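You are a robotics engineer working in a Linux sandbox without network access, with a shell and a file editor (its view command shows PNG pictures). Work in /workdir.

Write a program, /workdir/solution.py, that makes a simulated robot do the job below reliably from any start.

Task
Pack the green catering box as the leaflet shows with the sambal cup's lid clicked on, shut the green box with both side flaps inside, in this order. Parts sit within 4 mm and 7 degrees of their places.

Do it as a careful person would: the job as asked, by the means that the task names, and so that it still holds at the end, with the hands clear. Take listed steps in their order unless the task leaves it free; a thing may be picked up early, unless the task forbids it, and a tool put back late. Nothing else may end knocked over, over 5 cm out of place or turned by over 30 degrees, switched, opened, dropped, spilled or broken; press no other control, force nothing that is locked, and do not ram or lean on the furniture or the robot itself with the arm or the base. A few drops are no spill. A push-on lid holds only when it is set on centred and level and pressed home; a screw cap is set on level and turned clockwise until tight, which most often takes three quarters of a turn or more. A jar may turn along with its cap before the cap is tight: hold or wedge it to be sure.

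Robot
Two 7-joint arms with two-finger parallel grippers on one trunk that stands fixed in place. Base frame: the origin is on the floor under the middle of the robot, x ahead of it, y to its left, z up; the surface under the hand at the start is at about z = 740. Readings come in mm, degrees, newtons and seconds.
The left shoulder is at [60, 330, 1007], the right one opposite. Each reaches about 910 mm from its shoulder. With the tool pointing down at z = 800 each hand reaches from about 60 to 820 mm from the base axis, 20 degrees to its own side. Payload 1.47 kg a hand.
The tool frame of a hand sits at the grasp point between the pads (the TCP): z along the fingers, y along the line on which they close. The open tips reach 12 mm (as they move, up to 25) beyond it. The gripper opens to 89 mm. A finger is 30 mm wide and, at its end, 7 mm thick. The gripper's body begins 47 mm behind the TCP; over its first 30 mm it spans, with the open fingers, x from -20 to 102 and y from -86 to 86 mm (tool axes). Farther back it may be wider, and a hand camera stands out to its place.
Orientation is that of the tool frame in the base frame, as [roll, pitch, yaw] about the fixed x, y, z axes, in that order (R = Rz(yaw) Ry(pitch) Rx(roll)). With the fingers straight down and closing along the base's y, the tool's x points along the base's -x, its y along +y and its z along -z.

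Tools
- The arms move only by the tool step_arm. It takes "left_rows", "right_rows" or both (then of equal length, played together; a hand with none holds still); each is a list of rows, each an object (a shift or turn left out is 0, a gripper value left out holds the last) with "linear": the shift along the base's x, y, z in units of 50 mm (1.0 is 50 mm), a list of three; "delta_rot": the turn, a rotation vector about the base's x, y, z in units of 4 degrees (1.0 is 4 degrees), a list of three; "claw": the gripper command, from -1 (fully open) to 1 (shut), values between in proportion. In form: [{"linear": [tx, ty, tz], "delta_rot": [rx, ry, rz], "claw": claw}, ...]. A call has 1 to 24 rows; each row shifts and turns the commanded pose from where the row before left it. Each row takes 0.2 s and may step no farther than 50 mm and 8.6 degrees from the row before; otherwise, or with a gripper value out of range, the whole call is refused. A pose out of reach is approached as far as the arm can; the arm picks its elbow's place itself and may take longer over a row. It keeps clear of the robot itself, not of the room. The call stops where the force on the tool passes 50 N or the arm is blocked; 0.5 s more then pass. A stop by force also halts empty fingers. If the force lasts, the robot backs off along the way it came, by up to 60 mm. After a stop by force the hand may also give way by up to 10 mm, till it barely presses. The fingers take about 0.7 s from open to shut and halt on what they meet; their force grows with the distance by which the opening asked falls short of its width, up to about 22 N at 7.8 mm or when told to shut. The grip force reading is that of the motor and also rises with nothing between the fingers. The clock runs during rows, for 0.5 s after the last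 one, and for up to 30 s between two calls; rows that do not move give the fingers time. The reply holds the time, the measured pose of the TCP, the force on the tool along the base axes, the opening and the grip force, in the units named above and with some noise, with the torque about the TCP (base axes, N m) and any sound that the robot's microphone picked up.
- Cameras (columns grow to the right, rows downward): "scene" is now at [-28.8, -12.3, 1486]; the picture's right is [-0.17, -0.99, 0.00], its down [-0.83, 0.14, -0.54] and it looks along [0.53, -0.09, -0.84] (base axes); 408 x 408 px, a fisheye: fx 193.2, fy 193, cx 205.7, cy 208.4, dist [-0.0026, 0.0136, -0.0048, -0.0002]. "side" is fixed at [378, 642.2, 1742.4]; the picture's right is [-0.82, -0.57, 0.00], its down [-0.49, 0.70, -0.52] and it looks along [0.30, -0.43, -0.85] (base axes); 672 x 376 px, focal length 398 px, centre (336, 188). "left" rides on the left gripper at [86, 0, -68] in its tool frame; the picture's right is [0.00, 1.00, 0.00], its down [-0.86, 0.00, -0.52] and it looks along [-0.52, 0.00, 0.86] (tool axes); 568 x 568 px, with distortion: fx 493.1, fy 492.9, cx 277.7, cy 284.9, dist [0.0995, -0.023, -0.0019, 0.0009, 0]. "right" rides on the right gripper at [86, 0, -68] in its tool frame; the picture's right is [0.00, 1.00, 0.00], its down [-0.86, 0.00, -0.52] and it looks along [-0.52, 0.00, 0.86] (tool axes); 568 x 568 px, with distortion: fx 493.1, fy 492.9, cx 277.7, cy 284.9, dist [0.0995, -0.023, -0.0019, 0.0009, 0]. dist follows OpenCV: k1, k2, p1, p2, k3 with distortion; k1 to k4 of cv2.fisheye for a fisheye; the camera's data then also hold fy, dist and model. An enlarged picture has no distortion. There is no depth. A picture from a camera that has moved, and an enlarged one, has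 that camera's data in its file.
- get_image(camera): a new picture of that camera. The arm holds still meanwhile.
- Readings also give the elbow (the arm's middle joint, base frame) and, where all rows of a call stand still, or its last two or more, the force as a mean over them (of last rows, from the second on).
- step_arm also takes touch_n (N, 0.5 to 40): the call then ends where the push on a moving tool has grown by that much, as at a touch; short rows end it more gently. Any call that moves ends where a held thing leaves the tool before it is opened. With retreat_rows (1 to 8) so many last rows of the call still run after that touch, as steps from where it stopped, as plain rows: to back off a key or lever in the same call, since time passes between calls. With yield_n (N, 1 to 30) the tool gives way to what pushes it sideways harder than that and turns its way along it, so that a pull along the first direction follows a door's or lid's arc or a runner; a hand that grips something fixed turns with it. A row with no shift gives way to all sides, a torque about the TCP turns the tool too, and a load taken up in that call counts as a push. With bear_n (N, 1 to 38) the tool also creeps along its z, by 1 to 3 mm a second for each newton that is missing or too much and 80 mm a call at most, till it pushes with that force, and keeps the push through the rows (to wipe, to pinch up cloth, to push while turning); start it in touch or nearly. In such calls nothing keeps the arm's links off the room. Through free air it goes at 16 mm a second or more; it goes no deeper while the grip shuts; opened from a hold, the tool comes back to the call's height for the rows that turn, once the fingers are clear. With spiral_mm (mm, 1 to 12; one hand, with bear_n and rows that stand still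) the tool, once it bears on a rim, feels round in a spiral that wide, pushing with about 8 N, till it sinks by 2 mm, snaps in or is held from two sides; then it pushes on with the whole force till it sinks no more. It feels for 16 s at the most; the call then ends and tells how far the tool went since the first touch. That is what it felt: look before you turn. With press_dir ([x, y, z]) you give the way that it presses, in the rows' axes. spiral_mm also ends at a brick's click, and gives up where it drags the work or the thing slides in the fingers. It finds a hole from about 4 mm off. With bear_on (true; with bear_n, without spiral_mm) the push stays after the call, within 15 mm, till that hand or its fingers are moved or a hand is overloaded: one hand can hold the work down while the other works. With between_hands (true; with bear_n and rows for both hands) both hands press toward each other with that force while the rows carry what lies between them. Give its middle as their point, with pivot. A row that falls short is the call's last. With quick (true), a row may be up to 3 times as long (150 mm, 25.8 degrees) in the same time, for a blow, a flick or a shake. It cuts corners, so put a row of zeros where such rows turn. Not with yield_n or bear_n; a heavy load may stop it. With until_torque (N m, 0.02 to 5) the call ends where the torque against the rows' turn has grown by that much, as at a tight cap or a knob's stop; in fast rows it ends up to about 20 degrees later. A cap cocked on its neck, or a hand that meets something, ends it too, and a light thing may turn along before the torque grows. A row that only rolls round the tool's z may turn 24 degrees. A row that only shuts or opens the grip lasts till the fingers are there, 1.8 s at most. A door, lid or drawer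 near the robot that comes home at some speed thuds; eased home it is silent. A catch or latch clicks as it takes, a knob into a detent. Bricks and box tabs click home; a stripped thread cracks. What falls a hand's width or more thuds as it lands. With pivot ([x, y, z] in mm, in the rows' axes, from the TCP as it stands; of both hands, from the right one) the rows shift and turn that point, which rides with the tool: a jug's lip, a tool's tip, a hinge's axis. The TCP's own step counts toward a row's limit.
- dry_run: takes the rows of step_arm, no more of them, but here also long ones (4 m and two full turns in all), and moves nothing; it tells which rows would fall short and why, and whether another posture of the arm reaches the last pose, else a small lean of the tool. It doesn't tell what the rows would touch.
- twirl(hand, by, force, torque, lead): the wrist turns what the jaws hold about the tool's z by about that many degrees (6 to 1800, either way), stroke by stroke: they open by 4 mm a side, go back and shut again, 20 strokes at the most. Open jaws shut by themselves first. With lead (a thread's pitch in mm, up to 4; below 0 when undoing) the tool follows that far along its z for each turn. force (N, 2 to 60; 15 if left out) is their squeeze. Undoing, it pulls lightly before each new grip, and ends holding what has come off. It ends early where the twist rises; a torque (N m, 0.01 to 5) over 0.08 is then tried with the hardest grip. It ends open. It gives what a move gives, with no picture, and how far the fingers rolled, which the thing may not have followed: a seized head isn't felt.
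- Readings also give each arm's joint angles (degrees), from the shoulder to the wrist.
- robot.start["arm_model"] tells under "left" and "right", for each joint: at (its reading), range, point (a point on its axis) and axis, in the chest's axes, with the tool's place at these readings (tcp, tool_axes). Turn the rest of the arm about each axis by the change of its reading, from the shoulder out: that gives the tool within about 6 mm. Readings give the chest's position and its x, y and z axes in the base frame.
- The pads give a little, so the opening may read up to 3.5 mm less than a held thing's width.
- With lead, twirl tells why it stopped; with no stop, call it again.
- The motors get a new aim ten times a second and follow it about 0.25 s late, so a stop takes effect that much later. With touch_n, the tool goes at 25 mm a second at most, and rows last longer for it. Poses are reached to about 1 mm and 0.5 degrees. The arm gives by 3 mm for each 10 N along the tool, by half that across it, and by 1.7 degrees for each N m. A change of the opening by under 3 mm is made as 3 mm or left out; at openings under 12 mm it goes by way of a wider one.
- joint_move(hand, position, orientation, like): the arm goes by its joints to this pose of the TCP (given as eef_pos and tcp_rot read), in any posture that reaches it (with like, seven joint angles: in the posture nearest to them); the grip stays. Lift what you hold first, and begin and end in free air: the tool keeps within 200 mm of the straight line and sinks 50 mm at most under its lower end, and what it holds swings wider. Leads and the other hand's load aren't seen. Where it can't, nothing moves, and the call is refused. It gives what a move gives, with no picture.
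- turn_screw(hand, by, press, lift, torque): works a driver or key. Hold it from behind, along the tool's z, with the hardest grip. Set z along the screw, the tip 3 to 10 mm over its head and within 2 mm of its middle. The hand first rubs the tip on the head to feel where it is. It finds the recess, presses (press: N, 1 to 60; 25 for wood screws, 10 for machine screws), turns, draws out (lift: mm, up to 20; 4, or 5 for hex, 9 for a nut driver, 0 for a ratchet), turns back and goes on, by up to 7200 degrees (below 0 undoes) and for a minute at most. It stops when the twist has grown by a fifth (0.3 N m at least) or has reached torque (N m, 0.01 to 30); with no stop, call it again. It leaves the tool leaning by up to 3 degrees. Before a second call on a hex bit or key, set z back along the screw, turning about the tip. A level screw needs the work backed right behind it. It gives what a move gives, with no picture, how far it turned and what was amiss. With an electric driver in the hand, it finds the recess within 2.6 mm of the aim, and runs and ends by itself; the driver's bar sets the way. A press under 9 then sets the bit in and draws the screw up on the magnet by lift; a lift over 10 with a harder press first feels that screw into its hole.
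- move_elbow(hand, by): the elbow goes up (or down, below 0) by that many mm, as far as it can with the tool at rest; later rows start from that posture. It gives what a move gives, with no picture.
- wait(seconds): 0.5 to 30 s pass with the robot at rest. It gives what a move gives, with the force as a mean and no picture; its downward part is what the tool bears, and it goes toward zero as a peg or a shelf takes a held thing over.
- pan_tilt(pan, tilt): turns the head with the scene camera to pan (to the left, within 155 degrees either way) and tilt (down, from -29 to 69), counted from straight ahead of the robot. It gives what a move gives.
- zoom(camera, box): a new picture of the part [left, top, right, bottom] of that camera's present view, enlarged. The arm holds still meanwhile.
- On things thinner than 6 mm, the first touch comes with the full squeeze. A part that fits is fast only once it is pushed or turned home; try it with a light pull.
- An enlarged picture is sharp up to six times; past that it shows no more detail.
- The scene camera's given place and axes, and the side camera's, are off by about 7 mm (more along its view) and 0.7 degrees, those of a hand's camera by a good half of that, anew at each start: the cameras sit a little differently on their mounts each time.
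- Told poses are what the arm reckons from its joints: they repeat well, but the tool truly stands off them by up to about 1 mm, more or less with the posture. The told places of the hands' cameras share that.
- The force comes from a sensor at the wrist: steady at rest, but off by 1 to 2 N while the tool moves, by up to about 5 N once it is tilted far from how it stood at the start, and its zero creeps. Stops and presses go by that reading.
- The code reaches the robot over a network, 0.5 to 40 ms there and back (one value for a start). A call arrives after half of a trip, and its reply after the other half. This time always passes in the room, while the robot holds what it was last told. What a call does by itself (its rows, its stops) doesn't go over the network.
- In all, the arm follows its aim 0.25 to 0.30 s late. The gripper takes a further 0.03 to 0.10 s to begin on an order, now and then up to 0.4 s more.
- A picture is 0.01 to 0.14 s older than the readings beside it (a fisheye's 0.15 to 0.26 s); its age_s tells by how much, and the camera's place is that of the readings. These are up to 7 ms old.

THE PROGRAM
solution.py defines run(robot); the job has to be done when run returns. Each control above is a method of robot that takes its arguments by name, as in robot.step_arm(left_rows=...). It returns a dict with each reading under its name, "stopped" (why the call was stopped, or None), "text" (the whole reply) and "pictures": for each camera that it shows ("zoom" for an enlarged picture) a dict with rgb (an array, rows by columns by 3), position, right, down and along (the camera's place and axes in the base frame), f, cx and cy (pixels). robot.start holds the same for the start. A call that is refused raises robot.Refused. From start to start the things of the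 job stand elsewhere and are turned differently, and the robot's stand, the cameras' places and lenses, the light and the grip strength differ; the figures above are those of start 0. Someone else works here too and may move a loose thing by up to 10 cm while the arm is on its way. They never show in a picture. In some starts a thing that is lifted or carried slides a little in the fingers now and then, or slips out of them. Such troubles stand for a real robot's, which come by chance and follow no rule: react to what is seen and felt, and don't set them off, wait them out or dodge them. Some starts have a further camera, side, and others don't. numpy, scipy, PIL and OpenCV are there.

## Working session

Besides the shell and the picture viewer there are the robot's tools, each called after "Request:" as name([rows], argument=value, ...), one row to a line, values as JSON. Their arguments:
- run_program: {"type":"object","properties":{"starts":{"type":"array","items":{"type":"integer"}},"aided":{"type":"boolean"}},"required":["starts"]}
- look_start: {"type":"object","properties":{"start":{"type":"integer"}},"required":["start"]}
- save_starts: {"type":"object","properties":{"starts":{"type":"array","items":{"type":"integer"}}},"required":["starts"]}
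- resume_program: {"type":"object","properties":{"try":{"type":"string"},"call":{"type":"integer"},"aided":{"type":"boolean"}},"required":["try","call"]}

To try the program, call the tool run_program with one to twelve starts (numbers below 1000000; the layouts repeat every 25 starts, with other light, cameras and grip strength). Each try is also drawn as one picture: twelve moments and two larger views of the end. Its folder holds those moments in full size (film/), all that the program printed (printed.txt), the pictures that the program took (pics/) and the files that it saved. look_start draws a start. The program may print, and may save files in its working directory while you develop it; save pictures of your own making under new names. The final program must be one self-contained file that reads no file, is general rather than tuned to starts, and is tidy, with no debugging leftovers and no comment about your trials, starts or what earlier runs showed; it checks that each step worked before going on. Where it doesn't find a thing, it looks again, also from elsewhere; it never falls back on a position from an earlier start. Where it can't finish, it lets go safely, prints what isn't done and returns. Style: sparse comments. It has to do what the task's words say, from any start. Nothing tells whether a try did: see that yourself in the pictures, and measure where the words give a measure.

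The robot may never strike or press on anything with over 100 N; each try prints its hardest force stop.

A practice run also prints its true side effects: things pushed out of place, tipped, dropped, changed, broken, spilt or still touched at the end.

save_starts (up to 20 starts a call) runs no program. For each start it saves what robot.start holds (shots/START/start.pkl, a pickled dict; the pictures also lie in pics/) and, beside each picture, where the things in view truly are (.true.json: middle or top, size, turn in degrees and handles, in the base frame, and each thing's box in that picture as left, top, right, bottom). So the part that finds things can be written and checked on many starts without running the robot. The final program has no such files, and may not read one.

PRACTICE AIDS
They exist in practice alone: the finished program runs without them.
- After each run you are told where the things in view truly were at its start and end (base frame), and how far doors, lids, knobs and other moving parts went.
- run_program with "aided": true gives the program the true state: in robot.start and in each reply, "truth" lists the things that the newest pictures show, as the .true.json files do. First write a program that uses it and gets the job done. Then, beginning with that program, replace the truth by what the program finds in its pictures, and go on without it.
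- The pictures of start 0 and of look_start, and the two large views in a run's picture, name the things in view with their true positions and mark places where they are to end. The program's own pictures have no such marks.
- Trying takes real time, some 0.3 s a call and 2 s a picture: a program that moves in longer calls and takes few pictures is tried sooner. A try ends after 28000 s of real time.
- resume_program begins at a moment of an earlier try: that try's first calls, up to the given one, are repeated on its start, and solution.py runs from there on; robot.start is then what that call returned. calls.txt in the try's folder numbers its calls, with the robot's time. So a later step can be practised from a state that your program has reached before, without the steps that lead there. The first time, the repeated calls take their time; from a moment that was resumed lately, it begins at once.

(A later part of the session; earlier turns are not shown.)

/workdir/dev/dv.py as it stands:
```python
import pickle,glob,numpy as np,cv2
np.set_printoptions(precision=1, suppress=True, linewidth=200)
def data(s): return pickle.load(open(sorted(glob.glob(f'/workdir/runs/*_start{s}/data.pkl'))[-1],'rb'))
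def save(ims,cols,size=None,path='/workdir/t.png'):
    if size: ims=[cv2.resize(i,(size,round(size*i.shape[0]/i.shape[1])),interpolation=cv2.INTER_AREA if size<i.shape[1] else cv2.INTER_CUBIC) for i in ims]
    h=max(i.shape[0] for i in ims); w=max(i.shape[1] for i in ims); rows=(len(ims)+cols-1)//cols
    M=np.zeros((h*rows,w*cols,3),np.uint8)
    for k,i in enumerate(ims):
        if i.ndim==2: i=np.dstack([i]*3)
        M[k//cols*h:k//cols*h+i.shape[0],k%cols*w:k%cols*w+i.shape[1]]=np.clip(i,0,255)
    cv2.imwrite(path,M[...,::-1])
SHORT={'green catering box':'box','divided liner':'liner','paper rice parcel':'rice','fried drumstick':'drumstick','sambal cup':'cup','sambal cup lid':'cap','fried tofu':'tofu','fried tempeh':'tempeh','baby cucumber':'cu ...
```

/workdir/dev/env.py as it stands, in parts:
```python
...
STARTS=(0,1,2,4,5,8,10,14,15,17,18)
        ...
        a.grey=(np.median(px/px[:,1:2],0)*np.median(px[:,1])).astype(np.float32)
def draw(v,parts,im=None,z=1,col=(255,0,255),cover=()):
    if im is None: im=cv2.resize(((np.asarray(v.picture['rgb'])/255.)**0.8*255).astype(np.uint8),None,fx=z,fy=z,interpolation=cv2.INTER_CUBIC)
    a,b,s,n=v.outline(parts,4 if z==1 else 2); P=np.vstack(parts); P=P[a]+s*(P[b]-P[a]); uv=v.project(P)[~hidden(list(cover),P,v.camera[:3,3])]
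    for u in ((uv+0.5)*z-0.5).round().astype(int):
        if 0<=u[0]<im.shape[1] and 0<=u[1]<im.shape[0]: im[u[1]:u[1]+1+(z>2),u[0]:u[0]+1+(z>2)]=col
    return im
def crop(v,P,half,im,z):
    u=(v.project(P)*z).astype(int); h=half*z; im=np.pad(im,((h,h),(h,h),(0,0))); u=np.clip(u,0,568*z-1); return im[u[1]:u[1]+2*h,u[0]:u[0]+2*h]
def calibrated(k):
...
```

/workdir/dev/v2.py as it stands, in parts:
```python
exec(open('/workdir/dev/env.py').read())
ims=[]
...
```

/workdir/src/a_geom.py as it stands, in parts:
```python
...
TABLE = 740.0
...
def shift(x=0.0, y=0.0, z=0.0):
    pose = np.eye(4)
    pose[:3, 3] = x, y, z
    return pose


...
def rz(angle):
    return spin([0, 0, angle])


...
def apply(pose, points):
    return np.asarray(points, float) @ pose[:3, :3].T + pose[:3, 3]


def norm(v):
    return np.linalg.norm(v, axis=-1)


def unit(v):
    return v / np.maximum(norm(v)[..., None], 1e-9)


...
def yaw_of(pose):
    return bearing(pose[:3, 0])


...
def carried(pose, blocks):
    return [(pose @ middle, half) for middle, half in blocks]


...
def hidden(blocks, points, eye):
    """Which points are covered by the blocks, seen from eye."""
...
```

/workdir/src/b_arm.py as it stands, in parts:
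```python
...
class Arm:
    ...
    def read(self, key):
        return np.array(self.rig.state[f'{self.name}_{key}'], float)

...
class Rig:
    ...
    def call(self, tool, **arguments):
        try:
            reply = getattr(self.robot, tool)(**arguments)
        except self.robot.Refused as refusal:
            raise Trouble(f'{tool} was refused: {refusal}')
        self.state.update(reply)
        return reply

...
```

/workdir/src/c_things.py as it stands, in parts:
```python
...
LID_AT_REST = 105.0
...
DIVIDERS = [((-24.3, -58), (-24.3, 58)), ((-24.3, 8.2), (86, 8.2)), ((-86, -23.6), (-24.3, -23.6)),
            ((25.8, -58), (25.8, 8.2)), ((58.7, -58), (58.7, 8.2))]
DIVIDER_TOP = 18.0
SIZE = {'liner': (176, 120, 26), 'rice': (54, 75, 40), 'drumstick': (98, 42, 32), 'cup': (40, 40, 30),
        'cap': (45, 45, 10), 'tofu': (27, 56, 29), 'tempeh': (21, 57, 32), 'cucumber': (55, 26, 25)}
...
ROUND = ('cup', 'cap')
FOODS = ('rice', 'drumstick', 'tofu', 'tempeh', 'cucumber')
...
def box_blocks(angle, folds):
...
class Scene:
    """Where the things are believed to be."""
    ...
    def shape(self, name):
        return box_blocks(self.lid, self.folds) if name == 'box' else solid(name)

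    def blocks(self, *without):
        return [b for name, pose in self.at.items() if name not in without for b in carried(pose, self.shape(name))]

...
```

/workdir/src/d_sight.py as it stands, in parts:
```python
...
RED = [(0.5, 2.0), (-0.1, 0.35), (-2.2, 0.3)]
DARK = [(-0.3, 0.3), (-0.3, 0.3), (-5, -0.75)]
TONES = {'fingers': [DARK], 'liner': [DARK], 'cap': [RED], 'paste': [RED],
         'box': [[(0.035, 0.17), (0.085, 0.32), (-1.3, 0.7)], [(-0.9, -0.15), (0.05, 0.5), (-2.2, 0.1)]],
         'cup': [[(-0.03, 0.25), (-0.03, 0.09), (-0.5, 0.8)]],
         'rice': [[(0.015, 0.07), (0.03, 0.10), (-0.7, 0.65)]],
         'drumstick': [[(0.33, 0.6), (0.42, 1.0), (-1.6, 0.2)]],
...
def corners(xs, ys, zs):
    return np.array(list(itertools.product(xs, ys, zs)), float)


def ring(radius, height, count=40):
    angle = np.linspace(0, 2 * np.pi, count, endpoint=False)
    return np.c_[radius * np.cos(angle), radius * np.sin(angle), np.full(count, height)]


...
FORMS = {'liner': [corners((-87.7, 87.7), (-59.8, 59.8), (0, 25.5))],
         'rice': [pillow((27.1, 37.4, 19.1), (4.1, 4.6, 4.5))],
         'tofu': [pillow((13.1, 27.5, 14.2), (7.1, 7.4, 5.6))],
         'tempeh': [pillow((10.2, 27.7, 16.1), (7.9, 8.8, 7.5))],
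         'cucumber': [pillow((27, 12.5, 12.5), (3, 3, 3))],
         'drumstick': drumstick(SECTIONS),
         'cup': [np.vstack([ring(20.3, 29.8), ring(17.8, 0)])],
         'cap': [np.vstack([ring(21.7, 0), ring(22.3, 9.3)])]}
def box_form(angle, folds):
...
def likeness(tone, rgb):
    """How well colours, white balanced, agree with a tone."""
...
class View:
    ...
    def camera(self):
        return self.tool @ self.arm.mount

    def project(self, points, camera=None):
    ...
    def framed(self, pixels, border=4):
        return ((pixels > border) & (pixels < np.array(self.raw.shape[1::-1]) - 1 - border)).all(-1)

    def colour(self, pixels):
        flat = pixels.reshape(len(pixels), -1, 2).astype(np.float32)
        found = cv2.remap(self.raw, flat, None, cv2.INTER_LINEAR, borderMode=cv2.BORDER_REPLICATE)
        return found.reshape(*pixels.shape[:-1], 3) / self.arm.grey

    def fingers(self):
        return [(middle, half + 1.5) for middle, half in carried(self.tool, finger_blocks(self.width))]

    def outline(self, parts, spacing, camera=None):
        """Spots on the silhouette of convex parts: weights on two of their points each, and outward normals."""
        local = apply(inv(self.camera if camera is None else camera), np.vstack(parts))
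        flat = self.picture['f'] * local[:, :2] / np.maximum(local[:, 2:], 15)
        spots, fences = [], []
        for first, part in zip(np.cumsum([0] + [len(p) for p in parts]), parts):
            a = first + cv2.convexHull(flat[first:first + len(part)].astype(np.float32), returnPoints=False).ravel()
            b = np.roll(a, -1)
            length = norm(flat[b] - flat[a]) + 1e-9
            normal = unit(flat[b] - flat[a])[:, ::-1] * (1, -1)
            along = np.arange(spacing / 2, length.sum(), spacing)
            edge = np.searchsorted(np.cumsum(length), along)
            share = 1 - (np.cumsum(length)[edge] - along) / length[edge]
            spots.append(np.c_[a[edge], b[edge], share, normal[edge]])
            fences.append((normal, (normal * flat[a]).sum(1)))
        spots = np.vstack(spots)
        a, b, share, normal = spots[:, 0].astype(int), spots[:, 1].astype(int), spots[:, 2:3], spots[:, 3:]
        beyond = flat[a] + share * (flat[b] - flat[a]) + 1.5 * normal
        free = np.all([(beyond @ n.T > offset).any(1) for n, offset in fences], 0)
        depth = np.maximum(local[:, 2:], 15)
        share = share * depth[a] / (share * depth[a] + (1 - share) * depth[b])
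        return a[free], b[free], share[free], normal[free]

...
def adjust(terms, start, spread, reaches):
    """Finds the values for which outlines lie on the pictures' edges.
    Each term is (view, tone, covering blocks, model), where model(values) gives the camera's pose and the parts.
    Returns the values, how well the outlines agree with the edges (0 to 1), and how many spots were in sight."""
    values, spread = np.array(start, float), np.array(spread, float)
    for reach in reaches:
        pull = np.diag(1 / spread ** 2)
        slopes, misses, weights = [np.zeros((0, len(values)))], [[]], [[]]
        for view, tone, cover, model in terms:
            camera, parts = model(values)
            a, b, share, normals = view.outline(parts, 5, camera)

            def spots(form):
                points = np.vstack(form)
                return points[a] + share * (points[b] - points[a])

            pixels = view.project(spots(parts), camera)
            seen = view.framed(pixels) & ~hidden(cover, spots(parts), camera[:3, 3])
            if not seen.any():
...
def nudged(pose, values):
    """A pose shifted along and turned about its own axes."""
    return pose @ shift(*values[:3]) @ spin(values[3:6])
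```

View /workdir/t.png

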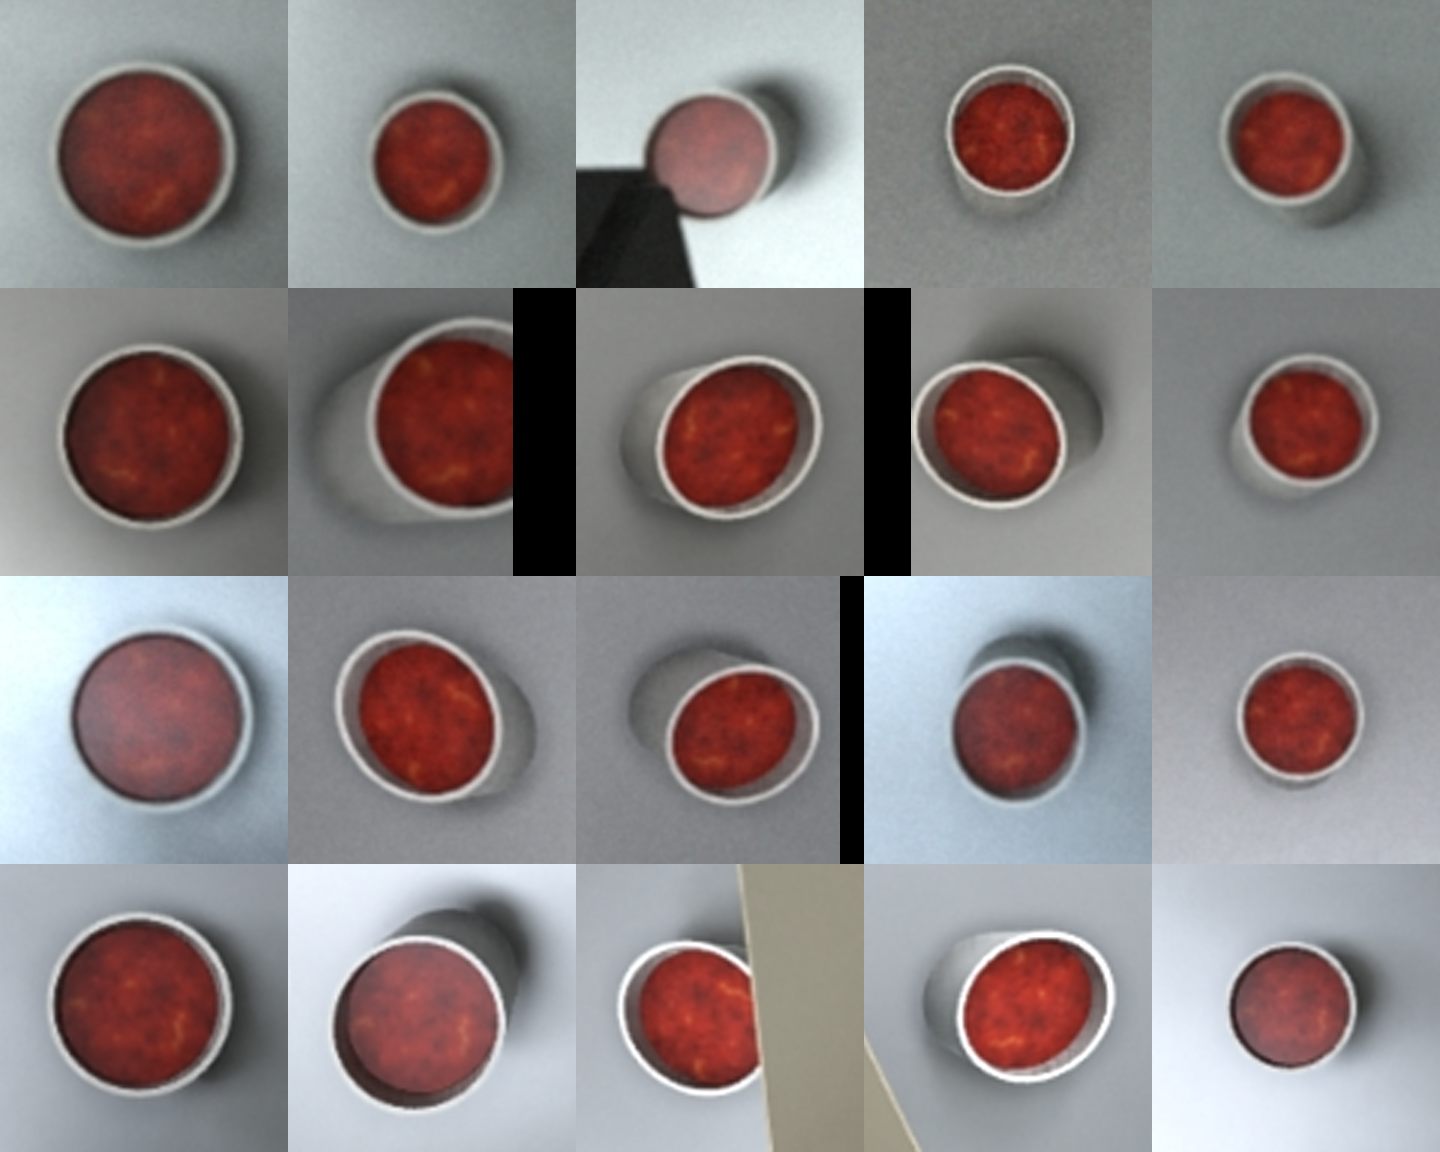

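```bash
cd /workdir; python3 - <<'E'
p='/workdir/src/d_sight.py'; s=open(p).read()
s=s.replace('''    def outline(self, parts, spacing, camera=None):
        """Spots on the silhouette of convex parts: weights on two of their points each, and outward normals."""''','''    def outline(self, parts, spacing, camera=None, common=False):
        """Spots round convex parts, or round what they have in common: each between two points, with its normal."""''')
s=s.replace('''        beyond = flat[a] + share * (flat[b] - flat[a]) + 1.5 * normal
        free = np.all([(beyond @ n.T > offset).any(1) for n, offset in fences], 0)
''','''        probe = flat[a] + share * (flat[b] - flat[a]) + (-0.5 if common else 1.5) * normal
        outside = np.array([(probe @ n.T > offset).any(1) for n, offset in fences])
        free = ~outside.any(0) if common else outside.all(0)
''')
s=s.replace("view.outline(parts, 5, camera)","view.outline(parts, 5, camera, common=tone == 'cup')")
s=s.replace("'cap': [RED], 'paste': [RED],","'cap': [RED], 'cup': [RED],").replace("""         'cup': [[(-0.03, 0.25), (-0.03, 0.09), (-0.5, 0.8)]],\n""","")
s=s.replace("'cup': [np.vstack([ring(20.3, 29.8), ring(17.8, 0)])],","'cup': [ring(18.3, 30), ring(17.5, 22)],")
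open(p,'w').write(s)
p='/workdir/dev/env.py'; s=open(p).read()
s=s.replace("def draw(v,parts,im=None,z=1,col=(255,0,255),cover=()):","def draw(v,parts,im=None,z=1,col=(255,0,255),cover=(),common=False):").replace("v.outline(parts,4 if z==1 else 2)","v.outline(parts,4 if z==1 else 2,common=common)")
open(p,'w').write(s)
E
cat > dev/shape2.py <<'E'
exec(open('/workdir/dev/env.py').read())
D={k:calibrated(k) for k in STARTS}; n='cup'; ns=3
form=lambda s:[ring(18.3+s[0],30),ring(17.5+s[1],22+s[2])]
tt=[]
for j,k in enumerate(D):
    rig,V,T=D[k]; sc=Scene(); sc.at=T
    for key,v in V.items():
        if v.framed(v.project(T[n][:3,3]),25): tt.append((v,n,v.fingers()+sc.blocks(n),lambda x,v=v,j=j,Tn=T[n]:(v.camera,[apply(shift(x[ns+2*j],x[ns+2*j+1])@Tn,q) for q in form(x[:ns])])))
x,q,m=adjust(tt,np.zeros(ns+2*len(D)),[2]*ns+[1,1]*len(D),[6,4,3,3]); print(x[:3].round(2).tolist(),q,x[3:].reshape(-1,2).std(0))
# divider height
for z in range(10,28,2):
    sc_=[]
    for k in D:
        rig,V,T=D[k]; out=[]
        for v in V.values():
            for a,b in DIVIDERS:
                a,b=np.array([*a,z]),np.array([*b,z]); P=a+np.linspace(.15,.85,12)[:,None]*(b-a); side=np.cross(unit(b-a),(0,0,1))
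                W=apply(T['liner'],P[:,None]+np.array([-3,0,3])[:,None]*side); px=v.project(W)
                ok=v.framed(px).all(1)&~hidden(v.fingers()+carried(T['box'],box_blocks(105,[0,0])),W[:,1],v.camera[:3,3])
                if ok.any():
                    c=np.log(v.colour(px[ok]).mean(-1)+.03); out+=list(c[:,1]-np.maximum(c[:,0],c[:,2]))
        sc_.append(np.mean(out))
    print(z,np.round(np.array(sc_)*100))
E
python3 dev/shape2.py
```

```text
[-0.21, 1.08, -1.19] 0.8671233160271281 [0.9 1.2]
10 [-95. -42. -70. -47. -55. -69. -82. -44. -69. -78. -40.]
12 [-91. -35. -71. -49. -48. -78. -80. -49. -70. -80. -40.]
14 [-79. -29. -79. -51. -38. -83. -72. -49. -62. -81. -37.]
16 [-59. -22. -71. -50. -26. -62. -53. -40. -56. -77. -26.]
18 [-35. -16. -47. -41. -17. -20. -31. -25. -53. -51. -15.]
20 [-14. -11. -24. -30. -11.   6. -16. -16. -44. -23. -11.]
22 [ -2.  -9. -11. -24.  -8.   7. -10. -12. -27. -12. -10.]
24 [ -4.  -7.  -8. -20.  -6.  -4.  -7. -10. -15.  -9. -12.]
26 [ -4.  -6.  -9. -20.  -5. -10.  -5. -10. -10.  -7. -13.]
```

```bash
cd /workdir; cat > dev/v3.py <<'E'
exec(open('/workdir/dev/env.py').read())
ims=[]
for k in (0,5,14):
    rig,V,T=calibrated(k)
    vs=[v for key,v in V.items() if v.framed(v.project(T['liner'][:3,3]),100)]
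    vs=sorted(vs,key=lambda v:norm(v.camera[:3,3]-T['liner'][:3,3]))[:2]
    for v in vs:
        im=cv2.resize((255*(np.asarray(v.picture['rgb'])/255.)**0.5).astype(np.uint8),None,fx=2,fy=2,interpolation=cv2.INTER_CUBIC)
        for a,b in DIVIDERS:
            a,b=np.array([*a,22]),np.array([*b,22]); P=a+np.linspace(.0,1,6)[:,None]*(b-a)
            for u in ((v.project(apply(T['liner'],P))+.5)*2-.5).round().astype(int): cv2.circle(im,tuple(u.tolist()),1,(255,0,0),-1)
        ims.append(crop(v,T['liner'][:3,3]+(0,0,18),150,im,2))
save(ims,3,520)
E
python3 dev/v3.py
```

```text
(no output)
```

View /workdir/t.png

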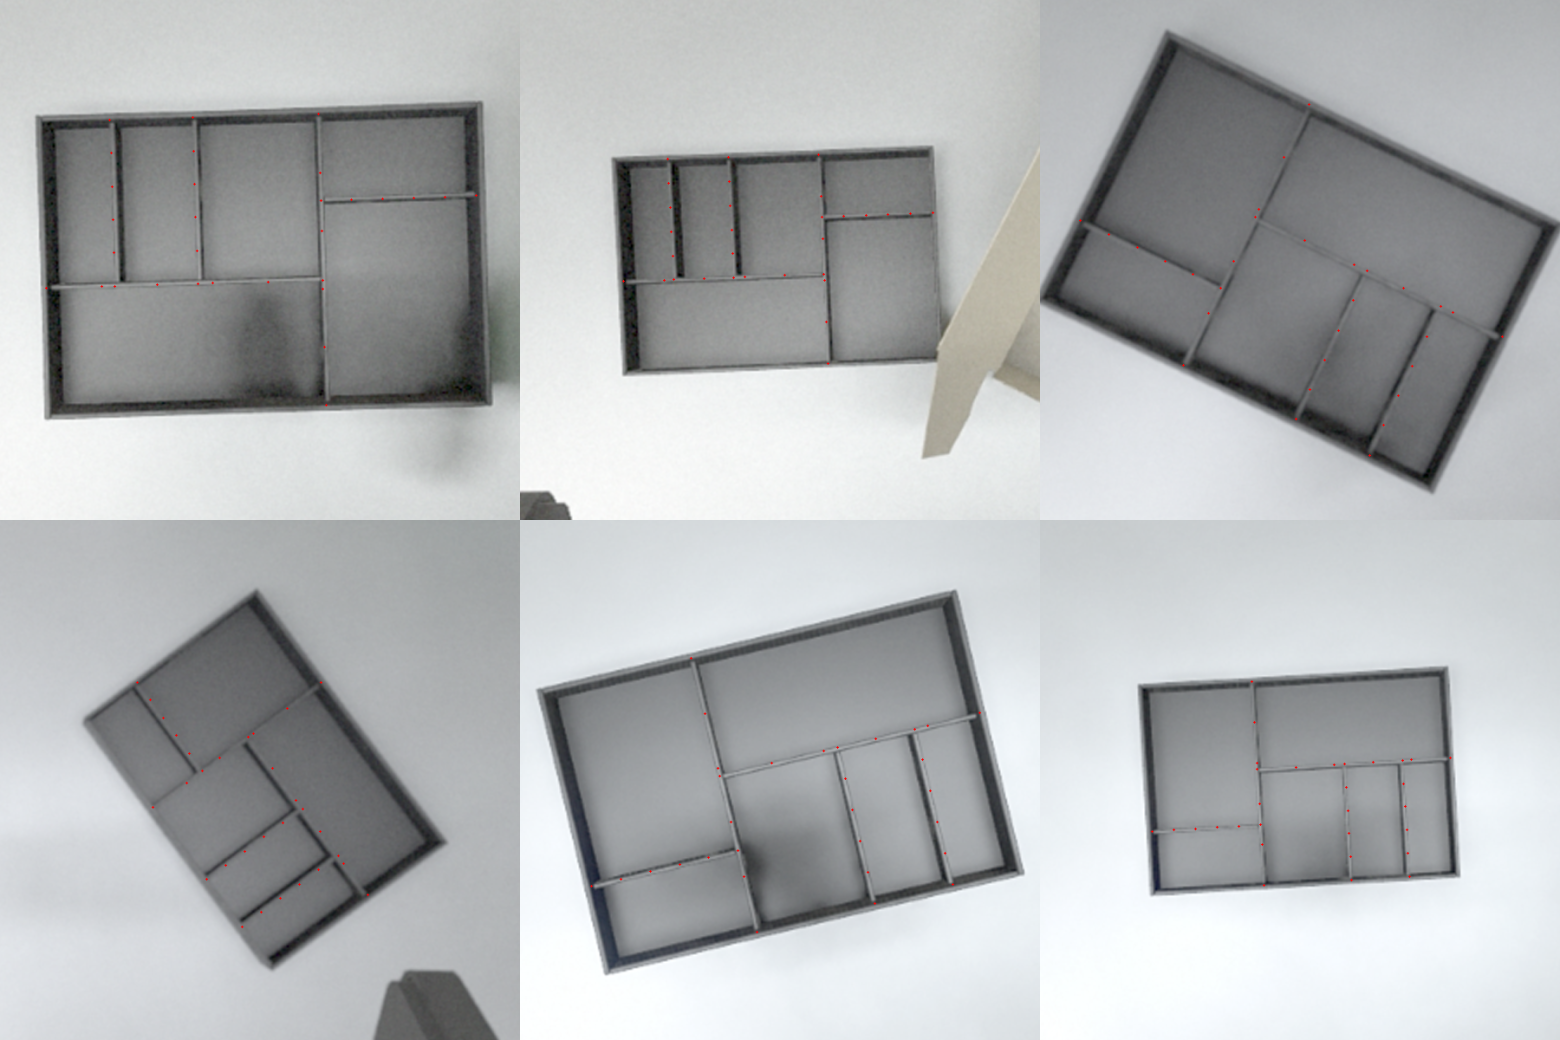

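```bash
cd /workdir; sed -i "s/'cup': \[ring(18.3, 30), ring(17.5, 22)\]/'cup': [ring(18.1, 30), ring(18.3, 21)]/" src/d_sight.py; sed -i "s/DIVIDER_TOP = 18.0/DIVIDER_TOP = 17.5/; s/SIZE = {'liner'/SIZE = {'box': (211, 138, 57), 'liner'/" src/c_things.py
cat > src/e_eyes.py <<'E'


# ---------------------------------------------------------------- finding the things

CELL = 3.0
GRID = np.stack(np.meshgrid(np.arange(255, 920, CELL), np.arange(-590, 600, CELL), indexing='ij'), -1)


def form(name, pose, lid=LID_AT_REST, folds=(0, 0)):
    return [apply(pose, part) for part in (box_form(lid, folds) if name == 'box' else FORMS[name])]


def plan_view(views, height, cover):
    """What each view shows of a level plane: the cells that it sees, and their colours."""
    points = np.c_[GRID.reshape(-1, 2), np.full(GRID.size // 2, height)]
    layers = []
    for view in views:
        pixels = view.project(points)
        cells = np.nonzero(view.framed(pixels))[0]
        cells = cells[~hidden(view.fingers() + cover, points[cells], view.camera[:3, 3])]
        if len(cells):
            layers.append((cells, view.colour(np.resize(pixels[cells], (len(cells) // 500 + 1, 500, 2))).reshape(-1, 3)[:len(cells)]))
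    return layers


def candidates(name, layers, count):
    """Where a thing's colour fills its footprint but not the ground round it: (score, x, y, yaw)."""
    like, seen = np.zeros((2, GRID.size // 2), np.float32)
    for cells, colours in layers:
        like[cells] += likeness(name, colours)
        seen[cells] += 1
    like, seen = (like / np.maximum(seen, 1)).reshape(GRID.shape[:2]), np.minimum(seen, 1).reshape(GRID.shape[:2])
    half = np.array(SIZE[name][:2]) / 2
    span = CELL * np.arange(-(norm(half) + 25) // CELL, (norm(half) + 25) // CELL + 2)
    patch = np.stack(np.meshgrid(span, span, indexing='ij'), -1)

    def mean(mask):
        mask = (mask / mask.sum()).astype(np.float32)
        return cv2.filter2D(like, -1, mask, borderType=0) / np.maximum(cv2.filter2D(seen, -1, mask, borderType=0), 0.5)

    yaws = [0] if name in ROUND else np.arange(0, 180, 10)
    scores = []
    for yaw in yaws:
        beyond = norm(patch) - half[0] if name in ROUND else (np.abs(patch @ rz(yaw)[:2, :2]) - half).max(-1)
        scores.append(mean(beyond < -3) - mean((beyond > 5) & (beyond < 20)))
    best, turn = np.max(scores, 0), np.argmax(scores, 0)
    found = []
    while len(found) < count and best.max() > 0.1:
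        cell = np.unravel_index(best.argmax(), best.shape)
        found.append((best[cell], *GRID[cell], yaws[turn[cell]]))
        best[norm(GRID - GRID[cell]) < max(25, 0.6 * half.min())] = 0
    return found


def divided(views, pose, cover):
    """How plainly the pictures show dividers where the liner would have them."""
    lines = np.array([[(*a, 10), (*b, 10)] for a, b in DIVIDERS], float)
    along = lines[:, 1] - lines[:, 0]
    spots = lines[:, None, 0] + np.linspace(0.2, 0.8, 8)[:, None] * along[:, None]
    across = np.linspace(-4, 4, 13)[:, None] * np.cross(unit(along), (0, 0, 1))[:, None, None]
    points = apply(pose, spots[:, :, None] + across).reshape(-1, 13, 3)
    ranges = [0.0]
    for view in views:
        pixels = view.project(points)
        seen = view.framed(pixels).all(1) & ~hidden(view.fingers() + cover, points[:, 6], view.camera[:3, 3])
        ranges += list(np.ptp(np.log(view.colour(pixels).mean(-1) + 0.03), axis=1)[seen])
    return np.median(ranges)


class Eyes:
    def __init__(self, rig, scene):
        self.rig, self.scene = rig, scene

    def snap(self, arm):
        return View(arm, self.rig.call('get_image', camera=arm.name)['pictures'][arm.name])

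    def cover(self, name, view):
        return view.fingers() + self.scene.blocks(name)

    def fit(self, name, views, guess, reaches=(12, 6, 3, 3), spread=(30, 30, 0.01, 0.01, 0.01, 20)):
        """The pose near guess that suits the views best, and how well it does."""
        def model(view):
            return lambda values: (view.camera, form(name, nudged(guess, values), self.scene.lid + values[6]))

        views = [view for view in views if view.framed(view.project(guess[:3, 3]), -80)]
        terms = [(view, name, self.cover(name, view), model(view)) for view in views]
        values, agreement, count = adjust(terms, np.zeros(7), [*spread, 3], reaches)
        return nudged(guess, values), agreement * min(1, count / 20)

    def search(self, name, views, layers):
        """Poses that a thing may have, the likeliest first, each with a rating."""
        found = []
        for score, x, y, yaw in candidates(name, layers, 4):
            for half_turn in (0, 180) if name in ('box', 'drumstick') else (0,):
                guess = shift(x, y, TABLE + 4 * (name in FOODS)) @ rz(yaw + half_turn)
                pose, agreement = self.fit(name, views, guess, (40, 25, 12, 6, 3) if name == 'box' else (14, 8, 4, 3))
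                if name == 'liner':
                    pose = max((pose, pose @ rz(180)), key=lambda p: divided(views, p, self.scene.blocks(name)))
                found.append((agreement * score ** 0.3, pose, agreement, score))
        return sorted(found, key=lambda f: -f[0])
E
cat > dev/s1.py <<'E'
exec(open('/workdir/dev/env.py').read())
for k in [int(a) for a in sys.argv[1:]] or STARTS:
    rig,V,T=calibrated(k); sc=Scene(); ey=Eyes(rig,sc); vs=[v for key,v in V.items() if key[0].startswith('sur')]
    t=time.time(); out=[]
    for n in ('box','liner','rice','drumstick','cup','cap','tofu','tempeh','cucumber'):
        if n=='box': L=plan_view(vs,TABLE+55,[])
        if n=='liner': L=plan_view(vs,TABLE+20,sc.blocks())
        F=ey.search(n,vs,L); per=360 if n in('box','liner','drumstick') else 180
        good=[norm(f[1][:2,3]-T[n][:2,3])<5 and (n in ROUND or abs((yaw_of(f[1])-yaw_of(T[n])+per/2)%per-per/2)<6) for f in F]
        g=[f for f,o in zip(F,good) if o]; b=[f for f,o in zip(F,good) if not o]
        out.append(f"{n[:4]} "+(f"{g[0][2]:.2f},{g[0][3]:.2f}" if g else 'MISS')+'/'+(f"{b[0][2]:.2f},{b[0][3]:.2f}" if b else '-')+('' if good and good[0] else '!!'))
        if n=='box': sc.at[n]=T[n]
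    print(k,' '.join(out),'%.1fs'%(time.time()-t))
E
python3 dev/s1.py
```

```text
0 box 0.88,0.54/0.47,0.54 line 0.93,0.59/0.56,0.37 rice MISS/0.47,0.57!! drum 0.72,0.78/0.44,0.56 cup 0.81,0.81/0.48,0.97 cap 0.83,0.96/0.31,0.66 tofu 0.89,0.98/0.51,0.47 temp 0.88,1.00/0.43,0.45 cucu 0.80,0.97/0.31,0.38 4.2s
1 box 0.89,0.55/0.44,0.55 line 0.98,0.55/0.56,0.34 rice MISS/0.51,0.78!! drum 0.92,0.74/0.44,0.55 cup 0.92,0.92/0.42,0.98 cap 0.97,0.97/0.37,0.76 tofu 0.83,1.00/0.43,0.50 temp 0.95,0.99/0.55,0.48 cucu 0.78,0.98/0.20,0.39 4.1s
2 box 0.87,0.51/0.49,0.46 line 0.97,0.74/0.67,0.50 rice MISS/0.37,0.75!! drum 0.65,0.76/0.40,0.56 cup 0.77,0.90/0.42,0.94 cap 0.81,0.92/0.31,0.73 tofu 0.94,0.99/0.57,0.44 temp 0.93,1.00/0.45,0.49 cucu 0.73,0.96/0.39,0.39 4.1s
4 box 0.85,0.58/0.45,0.58 line 0.97,0.93/0.53,0.61 rice MISS/0.43,0.70!! drum 0.88,0.73/0.43,0.54 cup 0.93,0.89/0.42,0.99 cap 0.96,0.99/0.34,0.72 tofu 0.91,0.99/0.55,0.48 temp 0.96,1.00/0.51,0.55 cucu 0.88,0.98/0.25,0.23 4.1s
5 box 0.89,0.50/0.58,0.41 line 0.87,0.80/0.45,0.53 rice MISS/0.47,0.77!! drum 0.94,0.76/0.48,0.55 cup 0.97,0.93/0.41,0.99 cap 0.93,0.99/0.37,0.73 tofu 0.96,0.99/0.39,0.44 temp 0.96,0.99/0.48,0.48 cucu 0.84,1.00/0.37,0.41 4.0s
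8 box 0.90,0.53/0.48,0.53 line 0.95,0.71/0.55,0.50 rice MISS/0.46,0.60!! drum 0.97,0.76/0.47,0.57 cup 0.96,0.95/0.57,0.95 cap 0.91,0.98/0.54,0.96 tofu 0.87,0.99/0.56,0.43 temp 0.94,1.00/0.61,0.54 cucu 0.86,0.98/0.34,0.39 4.3s
10 box 0.92,0.50/0.54,0.50 line 0.93,0.61/0.52,0.40 rice MISS/0.40,0.63!! drum 0.93,0.76/0.47,0.58 cup 0.98,0.94/0.61,0.96 cap 0.97,0.98/0.52,0.97 tofu 0.95,0.98/0.38,0.46 temp 0.99,0.99/0.48,0.45 cucu 0.95,0.99/0.49,0.41 4.2s
14 box 0.93,0.53/0.50,0.53 line 0.99,0.61/0.59,0.37 rice MISS/0.45,0.73!! drum 0.94,0.76/0.42,0.58 cup 0.95,0.92/0.54,0.97 cap 0.93,0.99/0.54,0.96 tofu 0.70,0.99/0.32,0.57 temp 0.97,1.00/0.61,0.56 cucu 0.75,0.99/0.44,0.44 4.2s
15 box 0.80,0.58/0.38,0.46 line 0.91,0.68/0.58,0.45 rice MISS/0.48,0.59!! drum 0.86,0.75/0.43,0.57 cup 0.81,0.98/0.51,0.99 cap 0.96,1.00/0.39,0.78 tofu 0.78,1.00/0.39,0.47 temp 0.93,0.95/0.47,0.47 cucu 0.87,1.00/0.38,0.44 4.1s
17 box 0.85,0.55/0.47,0.55 line 0.98,0.64/0.58,0.45 rice MISS/0.38,0.59!! drum 0.91,0.78/0.43,0.58 cup 0.89,0.90/0.46,0.96 cap 0.95,0.97/0.56,0.93 tofu 0.93,0.98/0.47,0.45 temp 0.98,1.00/0.53,0.46 cucu 0.92,0.98/0.47,0.41 4.0s
18 box 0.95,0.61/0.51,0.61 line 0.98,0.94/0.56,0.60 rice MISS/0.42,0.71!! drum 0.92,0.75/0.47,0.57 cup 0.95,0.93/0.50,0.97 cap 0.94,0.98/0.50,0.93 tofu 0.96,0.99/0.59,0.53 temp 0.93,1.00/0.45,0.50 cucu 0.74,0.99/0.38,0.39 4.1s
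```

```bash
cd /workdir; cat > dev/s2.py <<'E'
exec(open('/workdir/dev/env.py').read())
ims=[]
for k in STARTS[:8]:
    rig,V,T=calibrated(k); sc=Scene(); sc.at['box']=T['box']; vs=[v for key,v in V.items() if key[0].startswith('sur')]
    L=plan_view(vs,TABLE+20,sc.blocks())
    like, seen = np.zeros((2, GRID.size // 2), np.float32); col=np.zeros((GRID.size//2,3))
    for cells, colours in L: like[cells] += likeness('rice', colours); seen[cells] += 1; col[cells]+=colours
    like=(like/np.maximum(seen,1)).reshape(GRID.shape[:2]); col=(col/np.maximum(seen,1)[:,None]).reshape(*GRID.shape[:2],3)
    ims+=[(col*130)[::-1,::-1][:160,:190],(like*255)[::-1,::-1][:160,:190]]
    print(k,T['rice'][:2,3],np.round(candidates('rice',L,12),2)[:,:3].tolist())
    for key,v in V.items():
        if v.framed(v.project(T['rice'][:3,3]),30) and not hidden(v.fingers()+sc.blocks(),T['rice'][None,:3,3]+(0,0,30),v.camera[:3,3])[0]:
            P=apply(T['rice'],corners(np.linspace(-20,20,5),np.linspace(-30,30,5),[36])); c=np.log(v.colour(v.project(P))+.03); f=np.c_[c[:,0]-c[:,1],c[:,1]-c[:,2],c[:,1]]*100
            print('    ',key,f.mean(0),f.std(0))
save(ims,4,380)
E
python3 dev/s2.py
```

```text
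0 [698. 314.] [[0.72, 645.0, 166.0], [0.6, 918.0, 262.0], [0.57, 720.0, 157.0], [0.57, 663.0, 337.0], [0.54, 645.0, 193.0], [0.51, 918.0, 289.0], [0.5, 834.0, 190.0], [0.5, 918.0, 199.0], [0.49, 834.0, 283.0], [0.49, 627.0, -287.0], [0.49, 657.0, 286.0], [0.49, 882.0, 412.0]]
     ('survey1', 'l') [ 2.9  4.5 36.7] [0.4 0.7 7.4]
     ('rice', 'l') [ 2.8  5.6 11.1] [0.6 0.9 7.1]
     ('drumstick', 'l') [ 2.6  4.3 31.1] [0.5 1.2 8.1]
1 [703. 417.] [[0.78, 684.0, 262.0], [0.69, 759.0, 268.0], [0.67, 915.0, 484.0], [0.59, 651.0, -218.0], [0.58, 888.0, 478.0], [0.58, 663.0, 433.0], [0.57, 648.0, -359.0], [0.56, 678.0, 289.0], [0.55, 846.0, 334.0], [0.53, 852.0, 244.0], [0.52, 837.0, 433.0], [0.51, 759.0, 295.0]]
     ('survey1', 'l') [ 3.   4.5 31.3] [0.4 0.6 8.7]
     ('rice', 'l') [ 3.3  5.2 14.2] [ 0.6  0.9 10.4]
     ('drumstick', 'l') [ 3.   4.6 21. ] [ 0.6  1.2 11.6]
2 [736. 353.] [[0.75, 699.0, 202.0], [0.73, 774.0, 199.0], [0.59, 657.0, -383.0], [0.58, 774.0, 226.0], [0.58, 774.0, 253.0], [0.58, 696.0, 229.0], [0.56, 693.0, 370.0], [0.55, 768.0, 376.0], [0.54, 774.0, 280.0], [0.54, 606.0, -380.0], [0.53, 612.0, -314.0], [0.5, 864.0, 172.0]]
     ('survey1', 'l') [ 2.9  5.  36. ] [0.4 0.8 8.3]
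     ('rice', 'l') [  3.5   6.7 -16.8] [ 0.6  1.  11. ]
     ('drumstick', 'l') [ 3.1  5.4 15.3] [ 0.6  0.9 11.1]
4 [576. 343.] [[0.71, 318.0, 505.0], [0.7, 672.0, 220.0], [0.66, 603.0, 190.0], [0.64, 918.0, 238.0], [0.61, 783.0, -368.0], [0.6, 738.0, -302.0], [0.58, 333.0, 484.0], [0.57, 735.0, -209.0], [0.55, 537.0, 361.0], [0.53, 918.0, 178.0], [0.53, 918.0, 265.0], [0.52, 918.0, 496.0]]
     ('survey0', 'l') [ 3.   4.8 43.3] [ 0.3  0.6 10.5]
     ('survey1', 'l') [ 3.1  4.8 33.4] [ 0.4  0.7 12.3]
     ('rice', 'l') [ 3.2  5.1 21. ] [ 0.5  0.7 12.9]
     ('drumstick', 'l') [ 3.2  4.8 28.8] [ 0.4  0.8 13.9]
5 [728. 373.] [[0.77, 693.0, 223.0], [0.73, 771.0, 220.0], [0.66, 681.0, -215.0], [0.62, 675.0, -284.0], [0.61, 885.0, 502.0], [0.58, 726.0, -347.0], [0.57, 771.0, 253.0], [0.56, 687.0, 388.0], [0.55, 681.0, -353.0], [0.55, 771.0, 280.0], [0.54, 666.0, -194.0], [0.53, 849.0, 370.0]]
     ('survey1', 'l') [ 3.4  4.9 43.5] [ 0.4  0.6 10. ]
     ('rice', 'l') [ 3.7  5.8 35.4] [ 0.4  1.  10.7]
     ('drumstick', 'l') [ 3.4  5.1 40.5] [ 0.5  1.1 11.5]
8 [749. 313.] [[0.76, 708.0, 163.0], [0.72, 783.0, 160.0], [0.67, 891.0, 511.0], [0.6, 711.0, 331.0], [0.6, 786.0, 217.0], [0.6, 894.0, 400.0], [0.59, 702.0, 190.0], [0.58, 912.0, 496.0], [0.57, 891.0, 295.0], [0.57, 807.0, -359.0], [0.56, 753.0, -296.0], [0.56, 783.0, 187.0]]
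     ('survey1', 'l') [ 2.9  4.8 33.3] [0.5 0.7 9.1]
     ('rice', 'l') [ 3.3  5.5 17.9] [0.4 0.9 8.1]
     ('drumstick', 'l') [ 2.9  4.9 35.6] [0.6 1.  9.7]
10 [618. 313.] [[0.63, 882.0, 457.0], [0.62, 651.0, 169.0], [0.57, 636.0, 190.0], [0.56, 849.0, 457.0], [0.56, 918.0, 265.0], [0.54, 819.0, 352.0], [0.5, 690.0, -434.0], [0.5, 768.0, -422.0], [0.49, 831.0, 238.0], [0.49, 579.0, 313.0], [0.48, 657.0, -320.0], [0.47, 840.0, 133.0]]
     ('survey0', 'l') [ 2.7  4.2 33. ] [0.4 0.8 9.2]
     ('survey1', 'l') [ 3.1  4.2 27.1] [ 0.5  1.  11.2]
     ('rice', 'l') [ 3.1  4.7 31.4] [ 0.4  0.9 10.8]
     ('drumstick', 'l') [ 3.2  4.5 21.3] [ 0.8  2.  13.7]
14 [707. 258.] [[0.74, 882.0, 451.0], [0.73, 909.0, 448.0], [0.72, 663.0, 112.0], [0.67, 738.0, 106.0], [0.63, 801.0, -368.0], [0.59, 678.0, 289.0], [0.58, 915.0, 58.0], [0.57, 915.0, 97.0], [0.55, 918.0, -215.0], [0.51, 831.0, 346.0], [0.51, 918.0, 124.0], [0.51, 828.0, 235.0]]
     ('survey1', 'l') [ 3.2  5.1 17.4] [0.3 0.6 8.4]
     ('rice', 'l') [3.6 5.8 5.8] [0.3 0.6 7.6]
     ('drumstick', 'l') [ 3.3  5.4 17.9] [ 0.5  0.9 10.6]
     ('survey3', 'r') [ 3.3  3.6 50. ] [0.3 0.9 8.1]
```

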